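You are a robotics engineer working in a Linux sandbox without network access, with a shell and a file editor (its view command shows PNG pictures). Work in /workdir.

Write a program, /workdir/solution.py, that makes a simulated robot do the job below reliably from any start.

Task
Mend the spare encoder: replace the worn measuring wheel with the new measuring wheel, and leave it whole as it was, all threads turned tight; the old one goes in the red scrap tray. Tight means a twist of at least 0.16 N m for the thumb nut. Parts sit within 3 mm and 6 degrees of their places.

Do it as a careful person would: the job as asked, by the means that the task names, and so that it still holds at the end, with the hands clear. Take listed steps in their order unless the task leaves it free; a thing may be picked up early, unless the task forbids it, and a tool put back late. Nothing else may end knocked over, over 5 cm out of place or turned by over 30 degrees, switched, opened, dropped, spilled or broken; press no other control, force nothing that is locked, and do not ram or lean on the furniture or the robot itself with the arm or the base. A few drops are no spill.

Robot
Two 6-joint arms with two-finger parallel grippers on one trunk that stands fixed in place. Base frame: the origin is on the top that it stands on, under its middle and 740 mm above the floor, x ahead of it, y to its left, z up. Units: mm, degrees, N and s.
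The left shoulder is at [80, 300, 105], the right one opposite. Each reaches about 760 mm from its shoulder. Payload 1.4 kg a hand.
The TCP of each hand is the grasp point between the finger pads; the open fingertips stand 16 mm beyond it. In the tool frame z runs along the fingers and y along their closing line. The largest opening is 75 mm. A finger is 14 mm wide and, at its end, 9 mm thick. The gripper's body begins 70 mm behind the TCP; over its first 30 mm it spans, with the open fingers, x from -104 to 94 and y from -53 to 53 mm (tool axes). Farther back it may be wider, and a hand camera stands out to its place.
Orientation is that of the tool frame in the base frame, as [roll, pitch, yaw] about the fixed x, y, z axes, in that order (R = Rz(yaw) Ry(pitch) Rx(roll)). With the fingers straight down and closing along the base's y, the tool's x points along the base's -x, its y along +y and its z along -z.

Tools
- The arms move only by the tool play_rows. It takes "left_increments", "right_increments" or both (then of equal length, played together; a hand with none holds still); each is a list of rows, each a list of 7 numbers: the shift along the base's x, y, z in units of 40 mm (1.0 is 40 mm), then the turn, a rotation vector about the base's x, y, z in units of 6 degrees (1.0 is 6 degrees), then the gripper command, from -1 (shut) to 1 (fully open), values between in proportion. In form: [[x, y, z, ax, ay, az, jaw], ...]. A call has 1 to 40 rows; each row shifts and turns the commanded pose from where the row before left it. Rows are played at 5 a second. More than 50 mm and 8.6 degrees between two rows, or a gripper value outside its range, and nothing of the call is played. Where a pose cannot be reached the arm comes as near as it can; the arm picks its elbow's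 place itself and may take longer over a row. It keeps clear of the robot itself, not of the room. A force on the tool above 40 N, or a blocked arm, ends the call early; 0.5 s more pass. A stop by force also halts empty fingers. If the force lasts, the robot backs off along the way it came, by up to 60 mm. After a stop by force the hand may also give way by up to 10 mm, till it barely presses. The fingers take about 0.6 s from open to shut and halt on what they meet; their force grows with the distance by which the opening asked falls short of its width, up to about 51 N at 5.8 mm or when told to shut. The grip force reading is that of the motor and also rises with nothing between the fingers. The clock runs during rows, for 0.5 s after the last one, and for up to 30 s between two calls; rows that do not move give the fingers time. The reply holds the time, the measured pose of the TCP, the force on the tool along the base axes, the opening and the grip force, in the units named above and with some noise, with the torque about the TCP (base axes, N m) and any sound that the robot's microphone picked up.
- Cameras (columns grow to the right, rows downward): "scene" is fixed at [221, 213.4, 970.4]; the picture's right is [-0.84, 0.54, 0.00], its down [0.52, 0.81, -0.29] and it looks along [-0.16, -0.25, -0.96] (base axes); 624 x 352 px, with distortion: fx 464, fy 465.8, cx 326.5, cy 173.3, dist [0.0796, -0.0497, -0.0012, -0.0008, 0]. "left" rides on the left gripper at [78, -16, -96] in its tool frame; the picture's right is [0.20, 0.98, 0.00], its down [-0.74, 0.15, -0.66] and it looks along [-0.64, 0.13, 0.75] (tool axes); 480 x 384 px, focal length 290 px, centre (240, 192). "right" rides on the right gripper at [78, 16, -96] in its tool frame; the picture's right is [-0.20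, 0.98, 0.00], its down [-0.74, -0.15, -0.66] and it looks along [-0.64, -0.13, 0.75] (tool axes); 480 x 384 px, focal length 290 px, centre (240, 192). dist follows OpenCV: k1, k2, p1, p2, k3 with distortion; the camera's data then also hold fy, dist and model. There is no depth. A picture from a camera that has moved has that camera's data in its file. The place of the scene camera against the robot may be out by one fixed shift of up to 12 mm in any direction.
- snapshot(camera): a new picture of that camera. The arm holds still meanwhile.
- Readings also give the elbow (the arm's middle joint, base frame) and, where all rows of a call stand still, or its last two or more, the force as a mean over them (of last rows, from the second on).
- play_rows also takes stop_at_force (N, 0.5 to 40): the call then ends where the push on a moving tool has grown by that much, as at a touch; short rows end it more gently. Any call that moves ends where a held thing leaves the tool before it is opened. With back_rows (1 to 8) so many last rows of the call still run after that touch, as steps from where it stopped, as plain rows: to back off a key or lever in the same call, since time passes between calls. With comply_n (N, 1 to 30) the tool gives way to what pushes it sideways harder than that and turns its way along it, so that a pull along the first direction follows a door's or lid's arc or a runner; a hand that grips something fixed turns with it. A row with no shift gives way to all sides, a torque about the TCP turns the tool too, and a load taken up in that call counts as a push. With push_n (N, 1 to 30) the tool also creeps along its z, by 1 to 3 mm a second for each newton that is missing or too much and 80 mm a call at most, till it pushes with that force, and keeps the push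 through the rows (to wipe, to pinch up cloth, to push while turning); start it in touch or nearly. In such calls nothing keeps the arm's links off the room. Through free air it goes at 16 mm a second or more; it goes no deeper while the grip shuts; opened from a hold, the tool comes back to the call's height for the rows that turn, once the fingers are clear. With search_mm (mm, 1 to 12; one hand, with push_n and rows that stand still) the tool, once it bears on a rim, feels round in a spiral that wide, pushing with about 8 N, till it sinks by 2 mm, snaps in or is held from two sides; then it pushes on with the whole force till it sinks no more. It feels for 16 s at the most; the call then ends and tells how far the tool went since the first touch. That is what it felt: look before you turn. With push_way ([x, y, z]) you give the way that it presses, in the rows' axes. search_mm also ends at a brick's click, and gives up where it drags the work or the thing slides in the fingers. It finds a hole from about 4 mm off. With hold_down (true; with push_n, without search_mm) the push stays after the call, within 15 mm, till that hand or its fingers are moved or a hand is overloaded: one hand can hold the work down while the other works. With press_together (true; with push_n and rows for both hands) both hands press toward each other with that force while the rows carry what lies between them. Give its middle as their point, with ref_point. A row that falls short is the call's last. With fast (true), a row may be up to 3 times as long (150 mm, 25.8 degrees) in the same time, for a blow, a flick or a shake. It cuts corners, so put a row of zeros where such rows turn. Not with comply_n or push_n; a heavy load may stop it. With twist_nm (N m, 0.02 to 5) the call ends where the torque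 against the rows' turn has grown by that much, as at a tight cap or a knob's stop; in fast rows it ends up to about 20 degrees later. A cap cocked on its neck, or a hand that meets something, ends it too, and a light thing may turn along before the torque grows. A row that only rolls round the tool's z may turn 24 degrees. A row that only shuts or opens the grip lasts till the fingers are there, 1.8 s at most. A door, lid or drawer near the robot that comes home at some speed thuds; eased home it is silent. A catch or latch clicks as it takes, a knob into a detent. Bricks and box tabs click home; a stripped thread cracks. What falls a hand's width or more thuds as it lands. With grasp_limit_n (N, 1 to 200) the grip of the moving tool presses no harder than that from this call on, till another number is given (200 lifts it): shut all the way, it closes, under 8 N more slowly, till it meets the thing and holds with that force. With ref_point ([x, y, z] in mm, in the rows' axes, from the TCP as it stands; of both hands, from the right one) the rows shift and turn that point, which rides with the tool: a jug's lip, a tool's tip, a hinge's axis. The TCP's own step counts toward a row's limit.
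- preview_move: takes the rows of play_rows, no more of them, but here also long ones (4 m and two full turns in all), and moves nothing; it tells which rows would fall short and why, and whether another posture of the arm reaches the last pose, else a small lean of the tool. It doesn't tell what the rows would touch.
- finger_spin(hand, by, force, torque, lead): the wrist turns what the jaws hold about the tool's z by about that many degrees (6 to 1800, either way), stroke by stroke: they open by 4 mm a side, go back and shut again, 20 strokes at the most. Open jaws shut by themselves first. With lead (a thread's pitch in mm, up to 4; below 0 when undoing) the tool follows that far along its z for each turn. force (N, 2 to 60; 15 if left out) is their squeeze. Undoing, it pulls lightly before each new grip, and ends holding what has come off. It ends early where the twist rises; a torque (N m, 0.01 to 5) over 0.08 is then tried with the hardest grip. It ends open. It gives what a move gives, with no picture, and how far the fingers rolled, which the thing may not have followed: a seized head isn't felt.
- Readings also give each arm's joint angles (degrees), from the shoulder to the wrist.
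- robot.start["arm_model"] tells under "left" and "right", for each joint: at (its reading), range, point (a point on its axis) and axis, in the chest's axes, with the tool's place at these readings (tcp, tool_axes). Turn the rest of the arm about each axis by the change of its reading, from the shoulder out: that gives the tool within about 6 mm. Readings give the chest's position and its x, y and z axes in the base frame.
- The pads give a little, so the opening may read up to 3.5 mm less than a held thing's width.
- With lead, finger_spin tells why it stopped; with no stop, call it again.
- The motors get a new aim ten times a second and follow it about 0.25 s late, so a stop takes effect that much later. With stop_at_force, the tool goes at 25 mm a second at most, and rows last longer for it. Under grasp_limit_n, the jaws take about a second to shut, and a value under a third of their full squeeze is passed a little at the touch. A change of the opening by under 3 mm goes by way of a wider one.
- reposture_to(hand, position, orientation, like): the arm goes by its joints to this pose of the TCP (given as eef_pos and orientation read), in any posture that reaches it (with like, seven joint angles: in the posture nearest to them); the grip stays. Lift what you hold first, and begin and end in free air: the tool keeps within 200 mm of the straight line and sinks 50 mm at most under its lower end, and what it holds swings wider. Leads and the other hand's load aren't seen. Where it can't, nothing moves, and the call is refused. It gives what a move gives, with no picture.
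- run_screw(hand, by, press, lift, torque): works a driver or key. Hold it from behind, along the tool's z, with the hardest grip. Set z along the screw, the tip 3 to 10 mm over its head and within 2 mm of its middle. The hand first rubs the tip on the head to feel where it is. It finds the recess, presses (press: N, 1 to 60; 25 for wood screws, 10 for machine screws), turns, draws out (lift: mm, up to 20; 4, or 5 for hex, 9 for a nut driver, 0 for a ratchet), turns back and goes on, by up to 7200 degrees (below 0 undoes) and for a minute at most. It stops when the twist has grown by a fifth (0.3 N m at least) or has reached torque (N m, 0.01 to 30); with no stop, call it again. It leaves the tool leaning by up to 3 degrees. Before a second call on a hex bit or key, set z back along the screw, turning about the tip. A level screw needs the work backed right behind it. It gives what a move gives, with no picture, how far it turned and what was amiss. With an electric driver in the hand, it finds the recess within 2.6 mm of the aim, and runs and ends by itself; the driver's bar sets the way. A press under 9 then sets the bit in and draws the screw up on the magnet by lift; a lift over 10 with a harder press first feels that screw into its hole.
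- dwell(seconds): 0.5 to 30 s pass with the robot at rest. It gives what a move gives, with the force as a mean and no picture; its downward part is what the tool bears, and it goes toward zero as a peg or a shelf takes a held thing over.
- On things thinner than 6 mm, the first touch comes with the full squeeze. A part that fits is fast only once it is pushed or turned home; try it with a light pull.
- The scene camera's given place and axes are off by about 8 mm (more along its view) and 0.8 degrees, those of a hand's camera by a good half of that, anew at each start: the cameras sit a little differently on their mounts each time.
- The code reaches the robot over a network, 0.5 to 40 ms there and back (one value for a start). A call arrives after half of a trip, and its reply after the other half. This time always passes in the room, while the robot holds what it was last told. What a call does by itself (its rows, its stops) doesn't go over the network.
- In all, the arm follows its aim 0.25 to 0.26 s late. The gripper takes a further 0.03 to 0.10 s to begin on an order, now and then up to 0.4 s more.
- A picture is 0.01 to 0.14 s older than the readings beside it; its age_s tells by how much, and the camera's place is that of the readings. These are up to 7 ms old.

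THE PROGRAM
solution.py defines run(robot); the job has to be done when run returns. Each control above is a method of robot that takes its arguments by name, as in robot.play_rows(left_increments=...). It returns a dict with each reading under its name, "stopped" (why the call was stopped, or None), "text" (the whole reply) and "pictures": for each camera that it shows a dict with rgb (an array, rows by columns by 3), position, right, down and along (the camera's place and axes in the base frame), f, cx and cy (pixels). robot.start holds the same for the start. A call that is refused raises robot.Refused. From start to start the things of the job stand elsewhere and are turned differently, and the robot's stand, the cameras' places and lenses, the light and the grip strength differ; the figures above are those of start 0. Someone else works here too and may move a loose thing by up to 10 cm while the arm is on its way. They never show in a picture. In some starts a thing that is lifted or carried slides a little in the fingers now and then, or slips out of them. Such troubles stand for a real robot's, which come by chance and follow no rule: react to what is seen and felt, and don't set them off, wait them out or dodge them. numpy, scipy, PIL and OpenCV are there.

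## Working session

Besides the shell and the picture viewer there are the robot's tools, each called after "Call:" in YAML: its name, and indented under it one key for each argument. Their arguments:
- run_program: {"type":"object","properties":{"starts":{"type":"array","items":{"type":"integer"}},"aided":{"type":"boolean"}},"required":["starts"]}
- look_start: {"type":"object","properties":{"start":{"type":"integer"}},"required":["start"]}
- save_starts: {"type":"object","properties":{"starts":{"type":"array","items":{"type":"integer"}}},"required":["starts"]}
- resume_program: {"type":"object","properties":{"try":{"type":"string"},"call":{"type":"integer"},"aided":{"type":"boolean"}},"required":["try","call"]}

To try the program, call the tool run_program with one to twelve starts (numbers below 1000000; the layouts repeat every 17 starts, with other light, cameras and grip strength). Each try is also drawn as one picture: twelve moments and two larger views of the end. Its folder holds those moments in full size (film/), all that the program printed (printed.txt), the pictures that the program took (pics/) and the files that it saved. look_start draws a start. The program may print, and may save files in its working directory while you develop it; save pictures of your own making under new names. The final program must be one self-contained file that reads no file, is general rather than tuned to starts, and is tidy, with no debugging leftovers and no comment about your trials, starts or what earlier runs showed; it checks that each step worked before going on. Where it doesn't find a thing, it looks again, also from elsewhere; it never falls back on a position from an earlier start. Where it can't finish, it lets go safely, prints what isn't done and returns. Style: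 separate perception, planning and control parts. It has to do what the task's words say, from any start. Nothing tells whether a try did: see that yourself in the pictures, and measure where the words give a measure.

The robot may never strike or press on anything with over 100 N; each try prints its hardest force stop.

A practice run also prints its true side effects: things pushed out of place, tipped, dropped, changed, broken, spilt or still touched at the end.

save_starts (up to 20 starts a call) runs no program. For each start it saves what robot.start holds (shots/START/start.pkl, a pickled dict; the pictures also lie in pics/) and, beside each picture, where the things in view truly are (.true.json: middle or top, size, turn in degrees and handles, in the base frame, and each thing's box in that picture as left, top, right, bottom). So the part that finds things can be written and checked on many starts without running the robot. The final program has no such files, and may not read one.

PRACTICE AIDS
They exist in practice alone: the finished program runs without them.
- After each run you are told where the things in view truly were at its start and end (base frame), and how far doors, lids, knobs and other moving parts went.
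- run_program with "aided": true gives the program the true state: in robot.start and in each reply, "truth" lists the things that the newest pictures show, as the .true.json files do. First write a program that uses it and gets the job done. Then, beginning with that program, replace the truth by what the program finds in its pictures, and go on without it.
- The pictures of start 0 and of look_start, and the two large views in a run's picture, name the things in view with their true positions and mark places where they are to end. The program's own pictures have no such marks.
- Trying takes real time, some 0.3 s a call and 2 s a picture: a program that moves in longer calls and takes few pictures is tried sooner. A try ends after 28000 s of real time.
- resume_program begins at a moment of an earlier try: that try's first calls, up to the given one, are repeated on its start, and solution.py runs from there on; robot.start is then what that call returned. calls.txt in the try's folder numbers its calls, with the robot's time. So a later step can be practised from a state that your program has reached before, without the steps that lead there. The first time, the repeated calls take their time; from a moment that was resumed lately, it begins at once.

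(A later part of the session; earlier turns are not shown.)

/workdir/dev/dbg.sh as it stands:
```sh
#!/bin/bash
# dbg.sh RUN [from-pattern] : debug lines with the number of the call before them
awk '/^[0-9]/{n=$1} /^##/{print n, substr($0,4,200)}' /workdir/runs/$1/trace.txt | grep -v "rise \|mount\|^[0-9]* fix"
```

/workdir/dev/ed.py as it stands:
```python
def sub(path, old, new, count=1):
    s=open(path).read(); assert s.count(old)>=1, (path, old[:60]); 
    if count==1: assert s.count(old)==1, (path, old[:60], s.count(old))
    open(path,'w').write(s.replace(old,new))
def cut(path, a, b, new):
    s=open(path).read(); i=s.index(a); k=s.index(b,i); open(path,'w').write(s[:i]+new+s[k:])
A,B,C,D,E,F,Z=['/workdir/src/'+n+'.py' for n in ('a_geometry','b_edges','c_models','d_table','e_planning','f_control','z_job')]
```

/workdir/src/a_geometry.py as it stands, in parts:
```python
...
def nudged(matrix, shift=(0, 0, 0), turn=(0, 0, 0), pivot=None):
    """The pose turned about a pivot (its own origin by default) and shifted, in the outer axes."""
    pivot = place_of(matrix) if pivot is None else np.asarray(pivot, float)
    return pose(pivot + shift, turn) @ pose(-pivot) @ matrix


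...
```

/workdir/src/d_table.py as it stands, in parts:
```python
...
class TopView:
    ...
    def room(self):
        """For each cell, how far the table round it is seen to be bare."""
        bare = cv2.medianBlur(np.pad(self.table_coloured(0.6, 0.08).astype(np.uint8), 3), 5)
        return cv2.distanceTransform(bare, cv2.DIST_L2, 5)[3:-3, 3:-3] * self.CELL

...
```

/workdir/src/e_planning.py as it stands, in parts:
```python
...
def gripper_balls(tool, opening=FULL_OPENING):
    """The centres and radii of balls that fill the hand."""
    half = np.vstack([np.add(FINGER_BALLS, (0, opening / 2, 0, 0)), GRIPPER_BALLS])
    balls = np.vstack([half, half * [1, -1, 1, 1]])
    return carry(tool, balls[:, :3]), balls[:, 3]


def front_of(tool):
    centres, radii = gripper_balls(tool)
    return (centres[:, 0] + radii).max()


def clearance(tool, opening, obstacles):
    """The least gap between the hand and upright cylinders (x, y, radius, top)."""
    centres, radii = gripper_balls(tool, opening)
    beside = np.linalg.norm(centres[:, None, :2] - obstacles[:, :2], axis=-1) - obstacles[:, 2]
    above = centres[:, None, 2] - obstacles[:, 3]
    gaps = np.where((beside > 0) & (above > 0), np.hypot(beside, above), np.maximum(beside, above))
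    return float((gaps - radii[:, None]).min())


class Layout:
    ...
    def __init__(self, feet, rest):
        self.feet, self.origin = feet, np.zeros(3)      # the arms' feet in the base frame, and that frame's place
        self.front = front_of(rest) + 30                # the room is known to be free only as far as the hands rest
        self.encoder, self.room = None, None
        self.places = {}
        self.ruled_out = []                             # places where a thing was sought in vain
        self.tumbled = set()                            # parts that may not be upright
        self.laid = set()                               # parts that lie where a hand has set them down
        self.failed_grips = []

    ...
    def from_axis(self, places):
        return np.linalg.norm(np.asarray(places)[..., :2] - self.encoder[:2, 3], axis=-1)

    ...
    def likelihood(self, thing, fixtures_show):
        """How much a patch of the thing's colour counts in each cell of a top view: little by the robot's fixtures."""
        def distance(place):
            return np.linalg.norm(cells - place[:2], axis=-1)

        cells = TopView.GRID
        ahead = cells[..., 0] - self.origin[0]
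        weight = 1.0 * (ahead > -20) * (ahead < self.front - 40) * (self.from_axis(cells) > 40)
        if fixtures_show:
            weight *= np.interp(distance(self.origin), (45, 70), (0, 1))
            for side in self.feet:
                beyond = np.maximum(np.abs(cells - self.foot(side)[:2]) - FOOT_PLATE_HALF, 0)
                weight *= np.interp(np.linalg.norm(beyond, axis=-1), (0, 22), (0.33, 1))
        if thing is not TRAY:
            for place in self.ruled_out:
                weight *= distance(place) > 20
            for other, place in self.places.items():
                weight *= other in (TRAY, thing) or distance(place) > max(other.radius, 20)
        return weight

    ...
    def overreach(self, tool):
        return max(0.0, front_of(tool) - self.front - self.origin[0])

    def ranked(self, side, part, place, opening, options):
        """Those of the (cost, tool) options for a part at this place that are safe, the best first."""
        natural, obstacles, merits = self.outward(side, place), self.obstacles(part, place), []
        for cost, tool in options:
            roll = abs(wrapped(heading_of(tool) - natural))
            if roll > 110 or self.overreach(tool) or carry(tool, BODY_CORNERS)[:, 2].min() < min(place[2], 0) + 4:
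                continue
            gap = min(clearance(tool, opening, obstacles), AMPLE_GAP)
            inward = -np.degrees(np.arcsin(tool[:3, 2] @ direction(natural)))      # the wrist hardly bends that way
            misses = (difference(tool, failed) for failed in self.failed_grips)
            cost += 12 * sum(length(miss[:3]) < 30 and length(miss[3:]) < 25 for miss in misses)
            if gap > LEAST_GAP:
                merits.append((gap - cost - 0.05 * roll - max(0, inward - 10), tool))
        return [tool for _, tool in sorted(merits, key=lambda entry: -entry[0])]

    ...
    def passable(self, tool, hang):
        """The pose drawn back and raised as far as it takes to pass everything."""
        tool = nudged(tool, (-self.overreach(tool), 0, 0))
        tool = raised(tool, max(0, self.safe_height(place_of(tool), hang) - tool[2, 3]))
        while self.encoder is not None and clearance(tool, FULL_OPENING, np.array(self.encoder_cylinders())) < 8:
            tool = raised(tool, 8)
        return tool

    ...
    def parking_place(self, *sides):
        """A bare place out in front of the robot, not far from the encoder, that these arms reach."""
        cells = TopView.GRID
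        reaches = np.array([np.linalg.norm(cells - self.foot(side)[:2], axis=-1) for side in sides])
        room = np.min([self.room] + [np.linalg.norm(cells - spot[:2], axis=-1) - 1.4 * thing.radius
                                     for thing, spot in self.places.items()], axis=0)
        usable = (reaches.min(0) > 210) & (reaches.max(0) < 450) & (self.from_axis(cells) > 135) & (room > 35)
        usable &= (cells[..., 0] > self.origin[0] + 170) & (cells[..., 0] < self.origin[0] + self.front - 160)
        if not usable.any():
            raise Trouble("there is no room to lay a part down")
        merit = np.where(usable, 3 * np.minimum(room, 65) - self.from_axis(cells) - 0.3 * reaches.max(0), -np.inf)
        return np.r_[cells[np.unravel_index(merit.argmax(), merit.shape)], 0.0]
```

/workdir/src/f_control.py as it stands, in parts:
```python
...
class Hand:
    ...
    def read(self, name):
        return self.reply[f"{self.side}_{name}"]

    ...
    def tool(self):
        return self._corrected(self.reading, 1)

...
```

View /workdir/runs/026_start250/film.png

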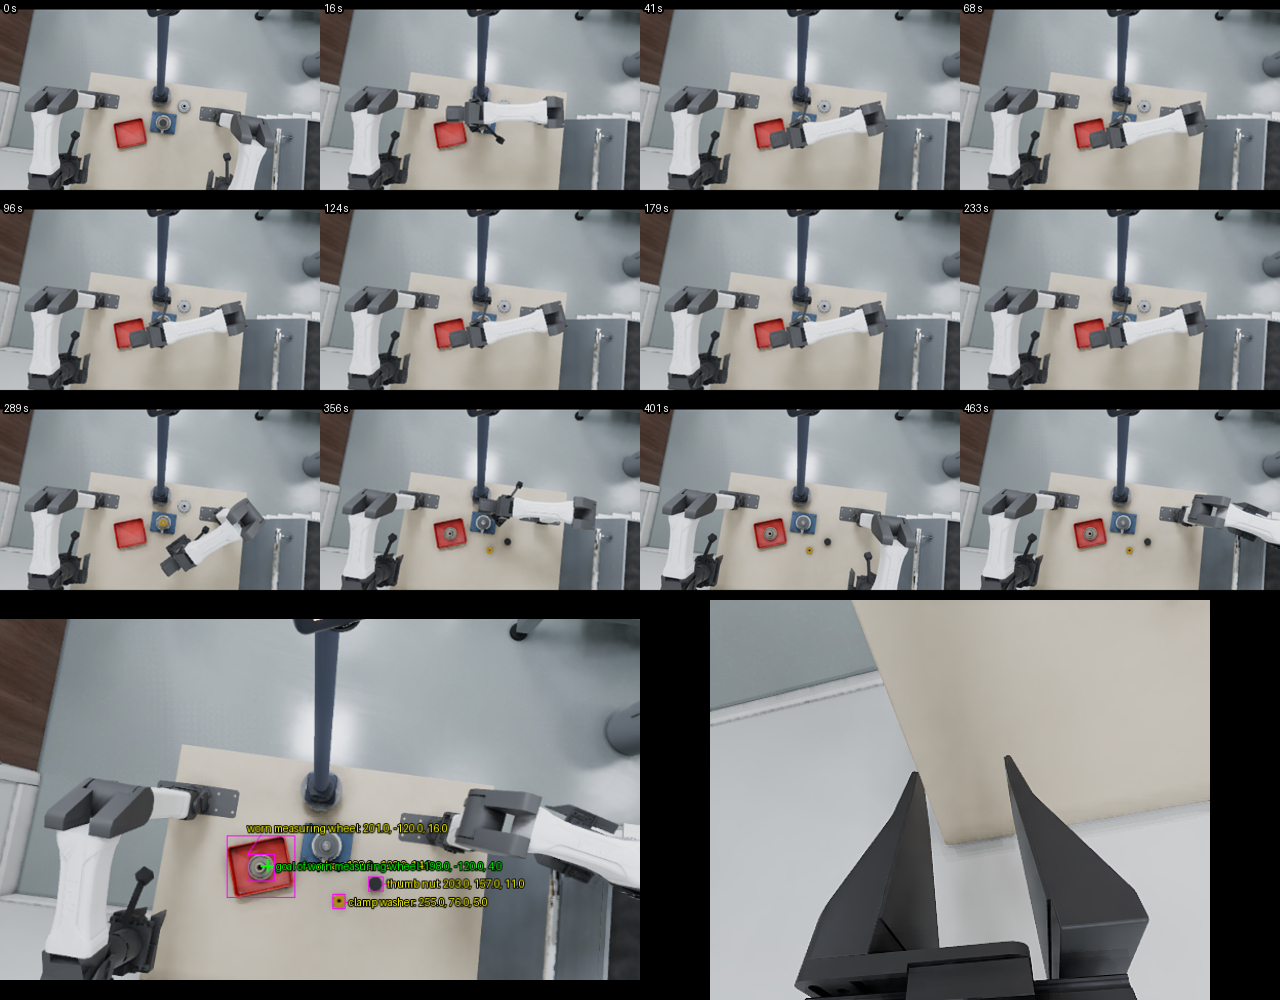

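```bash
cd /workdir && cat > /tmp/e6.py <<'EOF'
exec(open('/workdir/dev/ed.py').read())
cut(E,'def front_of(tool):','def clearance','''def extent_of(tool):
    """How far the hand stands out ahead and to its side of the origin."""
    centres, radii = gripper_balls(tool)
    return (centres[:, :2] * [1, np.sign(tool[1, 3])] + radii[:, None]).max(0)


''')
sub(E,"        self.front = front_of(rest) + 30                # the room is known to be free only as far as the hands rest\n",
      "        self.bounds = extent_of(rest) + (30, 50)        # the room is known to be free only as far as the hands rest\n")
sub(E,'''        ahead = cells[..., 0] - self.origin[0]
        weight = 1.0 * (ahead > -20) * (ahead < self.front - 40) * (self.from_axis(cells) > 40)
        if fixtures_show:
            weight *= np.interp(distance(self.origin), (45, 70), (0, 1))
''','''        offsets = cells - self.origin[:2]
        weight = 1.0 * (np.abs(offsets) < self.bounds - 45).all(-1) * (offsets[..., 0] > -50) * (self.from_axis(cells) > 40)
        if fixtures_show:
            weight *= np.interp(distance(self.origin), (45, 70), (0, 1)) * np.interp(offsets[..., 0], (-45, -20), (0.5, 1))
''')
sub(E,'''        return max(0.0, front_of(tool) - self.front - self.origin[0])
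''','''        """The shift by which the hand stands outside the free room."""
        ahead, aside = np.maximum(extent_of(nudged(tool, -self.origin)) - self.bounds, 0)
        return np.array([ahead, aside * np.sign(tool[1, 3]), 0])
''')
sub(E,"if roll > 110 or self.overreach(tool) or","if roll > 110 or self.overreach(tool).any() or")
sub(E,"tool = nudged(tool, (-self.overreach(tool), 0, 0))","tool = nudged(tool, -self.overreach(tool))")
sub(E,"self.origin[0] + self.front - 160)","self.origin[0] + self.bounds[0] - 160)")
EOF
python3 /tmp/e6.py; grep -n "front" src/*.py; dev/dbg.sh 026_start228 | grep -v "bore" | sed -n '10,90p' | cut -c1-190
```

```text
src/e_planning.py:272:        """A bare place out in front of the robot, not far from the encoder, that these arms reach."""
143 hover left [258.   70.1  15.5] heading 0 lean 0 rank 0
150 set down [258.4  69.6  -1.1] 0
171 miss [ 0.2 -0.7  0.3 -0.   0.1 -0.1] 0.0
174 hover right [ 201.4 -141.7   33.8] heading 0 lean 8 rank 0
179 Drop tilted worn wheel
180 Setback: the worn wheel slipped out of the fingers.
186 spindle worn wheel [ 0.2  0.2 35.7  0.1 -0.   0. ] 0.17 8
189 spot worn wheel [216. -13.   0.] 0.7
190 hover right [214.7 -13.4  29.9] heading -45 lean 8 rank 0
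192 spot worn wheel [212.1  -8.6   0. ] 0.65
193 hover right [212.6  -9.9  29.9] heading 45 lean 8 rank 0
195 spot worn wheel [214.2 -16.7   0. ] 0.65
195 lying worn wheel [(84, 1, 142), (33, 11, -102), (26, 168, -168), (17, 23, -180), (17, 54, -174), (15, 162, -170), (14, 101, 3)] [216.9 -13.9  -0.5] [np.float64(0.78)]
195 lying worn wheel [(165, 0, 51), (62, 4, -152), (51, 8, 167), (35, 18, -124), (32, 170, -127), (27, 166, -147), (25, 156, -133)] [215.6 -16.3  -1.4] [np.float64(0.77)]
196 hover right [214.2 -16.7  28.7] heading -45 lean 8 rank 0
198 table worn wheel [218.3 -14.3  -0.7] 0 112 1.0 48
199 hover right [217.  -14.7  29.3] heading -46 lean 8 rank 0
204 table worn wheel [217.9 -14.1  -0.7] 0 129 1.0 44
207 miss [-0.4 -0.   0.6  0.   0.   0. ] 0.0
210 held worn wheel 1.0 33 [ 3.1  0.1 28.5] [-8.4 -0.4]
211 hover right [ 201.1 -142.1   32.6] heading 0 lean 8 rank 0
213 held worn wheel 1.0 33 [ 3.2  0.2 28.5] [-8.4 -0.4]
213 spot scrap tray [ 207.1 -139.5    0. ] 0.81
225 set down [ 207.6 -139.4    1.8] 0
233 table worn wheel [ 205.5 -141.4    2.6] 1 50 1.0 48
233 spot scrap tray [ 213.  -135.6    0. ] 0.45
236 hover left [ 30.3 159.   29.9] heading -45 lean 8 rank 0
238 table new wheel [ 22.7 155.3  -0.5] 0 180 0.86 74
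257 hover left [ 23.8 153.9  29.7] heading 52 lean -10 rank 1
261 table new wheel [ 27.8 160.4  -2.5] 2 129 0.7 51
266 miss [ 2.4  4.   1.6  0.3 -0.6 -0.3] 0.0
266 Setback: the fingers did not get down to the new wheel.
269 hover left [ 28.9 161.2  27.4] heading -45 lean 8 rank 0
271 spot new wheel [ 24. 156.   0.] 0.79
331 lying new wheel [(60, 1, 72), (19, 167, 52), (14, 162, 26), (12, 136, 141), (12, 159, 51), (11, 128, -84), (10, 158, 78)] [ 23.  155.6  -1. ] [np.float64(0.65)]
332 hover left [ 24.2 156.2  29.3] heading -45 lean 8 rank 0
334 table new wheel [ 22.  155.3  -0.5] 0 155 0.87 75
335 hover left [ 23.4 155.8  29.5] heading -53 lean 8 rank 0
339 table new wheel [ 21.5 154.6  -0.4] 0 137 0.9 72
342 miss [ 1.   1.4 -0.3  0.5 -0.3  0.2] 0.0
346 held new wheel 0.79 60 [ 5.   0.  29.8] [-6.7  0.2]
350 held new wheel 0.92 58 [-2.   0.7 32.3] [16.7 -1.4]
350 Setback: the new wheel has slid in the fingers.
366 hover left [267.5  -3.4  31.5] heading 59 lean -17 rank 1
366 Drop new wheel [141.3   9.1 174. ]
369 Setback: the new wheel slipped out of the fingers.
375 spindle new wheel [-0.1 -0.1 -2.1 -0.   0.   0. ] 0.17 14
378 spot new wheel [ 57. -39.   0.] 0.9
404 Setback: what looks like the new wheel lies out of reach.
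407 spindle new wheel [-0.1  0.1 -1.8 -0.1  0.1 -0. ] 0.2 17
410 spot new wheel [ 40.4 -42.4   0. ] 0.45
416 Setback: what looks like the new wheel lies out of reach.
419 spindle new wheel [ 0.2  0.  17.2 -0.   0.1 -0. ] 0.12 10
422 spot new wheel [ 59.5 -23.    0. ] 0.43
436 Setback: what looks like the new wheel lies out of reach.
439 spindle new wheel [-0.3 -0.  -1.6 -0.  -0.1 -0. ] 0.19 15
442 spot new wheel [ 66. -57.   0.] 0.42
458 hover left [ 66.  -55.6  29.9] heading 0 lean 8 rank 2
460 spot new wheel [ 55. -60.   0.] 0.57
476 lying new wheel [(38, 11, -173), (24, 7, -85), (15, 153, 73), (15, 154, 75), (14, 154, 73), (11, 152, 60), (9, 23, -128)] [ 48.7 -40.8  -1.2] [np.float64(0.63)]
496 hover right [ 59.4 -64.3  30. ] heading 46 lean 38 rank 1
498 spot new wheel None 0.06
524 lying new wheel [(8, 158, -44), (6, 64, 135), (5, 91, -60), (5, 26, -174), (4, 152, 9), (4, 176, -175), (3, 92, 91)] [ 50.6 -40.1  -4.7] [np.float64(0.55)]
575 Setback: what looks like the new wheel lies out of reach.
578 spindle new wheel [ 0.1  0.1 -1.6  0.  -0.1 -0. ] 0.16 13
581 spot new wheel [ 75. -48.   0.] 0.4
610 hover left [ 74.6 -46.7  29.9] heading 15 lean 8 rank 2
612 spot new wheel [ 74. -51.   0.] 0.44
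668 lying new wheel [(40, 10, -173), (16, 25, 132), (15, 156, 81), (15, 156, 78), (15, 157, 82), (15, 156, 76), (12, 20, -127)] [ 49.3 -40.9  -1.5] [np.float64(0.64)]
693 hover right [ 78.1 -55.6  30. ] heading 46 lean 38 rank 5
695 spot new wheel None 0.1
704 hover right [ 80.1 -51.4  30. ] heading 91 lean 38 rank 8
706 spot new wheel None 0.07
706 lying new wheel [(10, 90, -150), (7, 96, 32), (7, 88, -179), (6, 91, -61), (5, 84, 136), (5, 161, -44), (5, 62, 137)] [ 62.1 -46.8   0.6] [np.float64(0.55)]
706 lying new wheel [(12, 84, -147), (11, 93, -60), (11, 166, -17), (8, 173, 172), (4, 59, 94), (3, 87, 178), (2, 89, 137)] [ 75.  -48.7   1.1] [np.float64(0.35)]
706 spot new wheel None 0.05
706 Setback: the new wheel is not where it was.
712 spindle new wheel [ 0.6  0.5 -0.4 -0.2  0.   0. ] 0.18 15
715 spot new wheel [ 52.2 272.2   0. ] 0.32
715 Setback: what looks like the new wheel lies out of reach.
718 spindle new wheel [ 0.1 -0.2 -2.7  0.   0.2  0. ] 0.2 16
```

```bash
cd /workdir && dev/dbg.sh 026_start254 | grep -v "bore" | sed -n '18,70p' | cut -c1-190; grep -h "out of reach" runs/026_start25[24]/trace.txt runs/025_start245/trace.txt | grep travel | cut -c1-420
```

```text
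192 spot scrap tray [ 149.7 -168.7    0. ] 0.61
195 hover left [ 30.1 135.4  29.9] heading -45 lean 8 rank 0
197 table new wheel [ 26.2 134.7   0.4] 0 48 0.9 77
201 hover left [ 25.3 135.8  30.5] heading 46 lean 8 rank 0
202 Setback: the left arm did not get through (out of reach).
203 hover left [ 27.3 135.6  30.3] heading -45 lean 8 rank 0
205 spot new wheel [ 26.2 134.6   0. ] 0.94
207 hover left [ 27.3 133.3  30.1] heading 45 lean -10 rank 1
209 spot new wheel [ 29.2 135.2   0. ] 0.83
209 lying new wheel [(70, 0, 113), (18, 167, 56), (17, 157, 53), (15, 160, 20), (14, 125, -116), (13, 64, 41), (12, 136, 157)] [ 26.4 135.5   0.7] [np.float64(0.7)]
209 lying new wheel [(162, 1, -52), (39, 160, 16), (37, 162, 39), (35, 170, 55), (33, 159, 96), (28, 157, -86), (28, 160, -178)] [ 29.9 137.8  -0.3] [np.float64(0.83)]
211 hover left [ 30.8 138.9  30.2] heading -45 lean 8 rank 1
213 table new wheel [ 27.2 134.7   0.5] 1 60 0.94 83
228 hover left [ 28.2 135.5  30.7] heading -45 lean 8 rank 1
233 table new wheel [ 26.2 134.5   0.2] 1 43 0.89 72
236 miss [-0.1  0.9 -0.2  0.  -0.1  0.1] 0.0
239 held new wheel 0.85 60 [ 3.2 -0.  28.4] [-7.1  0. ]
240 Drop new wheel [114.3  13.3 158.5]
243 Setback: the new wheel slipped out of the fingers.
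249 spindle new wheel [-0.2 -0.2  8.5 -0.   0.1  0. ] 0.18 15
252 spot new wheel [ 40.1 248.6   0. ] 0.42
252 Setback: what looks like the new wheel lies out of reach.
255 spindle new wheel [-0.   0.3 -3.4  0.   0.2  0. ] 0.23 19
258 spot new wheel [-34. 129.   0.] 0.3
261 hover left [-32.7 129.4  29.9] heading -45 lean 8 rank 0
263 spot new wheel None 0.28
264 hover left [-32.8 128.4  29.9] heading -90 lean 8 rank 0
266 spot new wheel None 0.29
266 lying new wheel [(16, 130, -105), (16, 159, 36), (14, 154, -113), (14, 158, -124), (13, 159, 14), (13, 159, -37), (12, 96, -173)] [-55.9 120.6 -26.4] [np.float64(0.63)]
266 lying new wheel [(27, 169, 12), (27, 158, -133), (24, 167, 2), (23, 132, 143), (22, 149, -173), (22, 139, -110), (21, 161, -33)] [-66.8 126.9 -28.3] [np.float64(0.56)]
267 hover left [-68.6 133.5  -3. ] heading 52 lean 43 rank 0
269 table new wheel [-53.5  84.6 -33. ] 172 169 0.39 9
269 spot new wheel None 0.0
269 Setback: the new wheel is not where it was.
276 spindle new wheel [ 0.3 -0.4  8.4 -0.   0.1  0. ] 0.19 16
279 spot new wheel [ 20. 248.   0.] 0.23
279 Setback: what looks like the new wheel lies out of reach.
282 spindle new wheel [ 0.3  0.1 -2.6  0.  -0.   0. ] 0.15 12
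285 spot new wheel [ 60. 245.   0.] 0.21
285 Setback: what looks like the new wheel lies out of reach.
288 spindle new wheel [ 0.   0.1 -3.4  0.1  0.   0. ] 0.22 18
291 spot new wheel None 0.2
292 spot new wheel [252.7 416.2   0. ] 0.35
293 hover left [251.6 415.4  29.9] heading 0 lean 8 rank 0
295 spot new wheel None 0.1
296 hover left [251.4 416.5  29.9] heading -45 lean 8 rank 0
298 spot new wheel None 0.0
298 lying new wheel [(5, 89, -56), (3, 110, -90), (2, 88, 125), (-3, 67, 91), (-4, 86, 126), (-12, 94, 79), (-12, 174, -157)] [286.6 422.3  12.1] [np.float64(0.36)]
298 spot new wheel None 0.0
298 Setback: the new wheel is not where it was.
303 spindle new wheel [ 0.   0.3 -2.5  0.  -0.  -0. ] 0.21 17
306 spot new wheel [ 37.  227.3   0. ] 0.22
306 Setback: what looks like the new wheel lies out of reach.
273 travel<_dropping_travel<travel<hover<hover_with_ t436.0 l d[ 292.2 -137.7   12.3   17.3   86.9  105.4] p[8.5, 80.3, 91.0] o[176.6, 44.0, 10.0] F[1.3, -2.6, -0.7] Mz-0.07 w62.1 g55.7 left hand out of reach, approached as far as the arm can: row 17 (row 17: the arm would meet the robot's body; short by 3.0 mm and 1.0 degrees)
202 travel<_dropping_travel<travel<hover<take_from_t t364.6 l d[-4.8  0.3 -9.5  1.7  1.  89.4] p[43.0, 139.7, 68.8] o[-176.9, 6.3, 76.8] F[-2.2, -2.0, 1.3] Mz-0.02 w39.3 g0.1 left hand out of reach, approached as far as the arm can: row 6 (row 6: the arm would meet the robot's body; short by 0.0 mm and 5.0 degrees)
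219 travel<travel<hover<hover_with_load<lay_aside<ta t368.7 l d[276.2 -15.8  -4.8  -5.6   2.6 139.2] p[50.7, 135.8, 90.1] o[175.9, -7.9, 28.7] F[-2.3, 0.5, -1.9] Mz0.08 w21.0 g52.2 left hand out of reach, approached as far as the arm can: row 4 (row 4: the arm would meet the robot's body; short by 8.0 mm and 3.0 degrees)
```

```bash
cd /workdir; wc -l src/*.py; cat dev/build.sh; cat dev/binj.sh; cat dev/tail.py; ls runs | tail -20
```

```text
  108 src/a_geometry.py
  228 src/b_edges.py
  293 src/c_models.py
  105 src/d_table.py
  282 src/e_planning.py
  261 src/f_control.py
  567 src/z_job.py
 1844 total
#!/bin/bash
# build.sh [final]
cd /workdir
if [ "$1" = final ]; then cat src/[a-z]_*.py | grep -v "# DEBUG" > solution.py; else cat src/[a-z]_*.py dev/tail.py > solution.py; fi
python3 -m py_compile solution.py && wc -l solution.py
#!/bin/bash
cd /workdir; dev/build.sh >/dev/null; echo "N_DROPS, TILTED = $1, $2" >> solution.py; cat dev/inject.py >> solution.py; python3 -m py_compile solution.py && wc -l solution.py


# ---------------- development only ----------------
import pickle as _pickle, time as _time
np.set_printoptions(precision=1, suppress=True, linewidth=170)
class _Rec:
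    def __init__(s, robot):
        s.r = robot; s.start = robot.start; s.log = [('start', {}, robot.start)]; s.Refused = robot.Refused; s.out = open('trace.txt', 'w')
    def __getattr__(s, n):
        f = getattr(s.r, n)
        def g(**k):
            import sys
            o = f(**k); s.log.append((n, k, o)); names = []; fr = sys._getframe(1)
            while fr and fr.f_code.co_name != 'run': names.append(fr.f_code.co_name); fr = fr.f_back
            line = f"{len(s.log)-1} {'<'.join(x for x in names if x not in ('play', 'move', '_job'))[:48]} "
            if 'left_eef_pos' in o:
                h = 'right' if 'right_increments' in k or k.get('hand') == 'right' else 'left'
                rows = k.get(h + '_increments'); d = np.sum(rows, 0)[:6] * [40, 40, 40, 6, 6, 6] if rows else ''
                line += f"t{o['t']} {h[0]} d{d} p{o[h+'_eef_pos']} o{o[h+'_orientation']} F{o[h+'_wrist_force']} Mz{o[h+'_moment'][2]} w{o[h+'_grip_width']} g{o[h+'_grasp_force']} "
                line += ' | '.join(l for l in o['text'].split('\n') if not l.startswith(('left_', 'right_', 'chest', 't:', 'left joints', 'right joints')))
            elif n == 'snapshot':
                t = o.get('truth') or []; t = t['things'] if isinstance(t, dict) else t
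                line += k['camera'] + ' ' + '; '.join(f"{x['name'][:5]} {[int(v) for v in x['centre']]} y{x['yaw']:.0f} t{x['tilt']}" for x in t if 'centre' in x and 'tray' not in x['name'])
            else: line += o['text'][:200]
            print(line, file=s.out, flush=True)
            return o
        return g
_job = run
def run(robot):
    import builtins
    rec = _Rec(robot); t0 = _time.time(); plain = builtins.print
    def both(*a, **k):
        if 'file' in k or str(a[0])[0].isupper(): plain(*a, **k)
        if 'file' not in k: plain('##', *a, file=rec.out, flush=True)
    globals()['print'] = both
    try: _job(rec)
    finally:
        _pickle.dump(rec.log, open('log.pkl', 'wb')); print('real time', round(_time.time() - t0))
025_start242
025_start243
025_start244
025_start245
025_start246
025_start247
025_start248
025_start249
026_start222
026_start226
026_start228
026_start230
026_start231
026_start244
026_start250
026_start251
026_start252
026_start253
026_start254
026_start255
```

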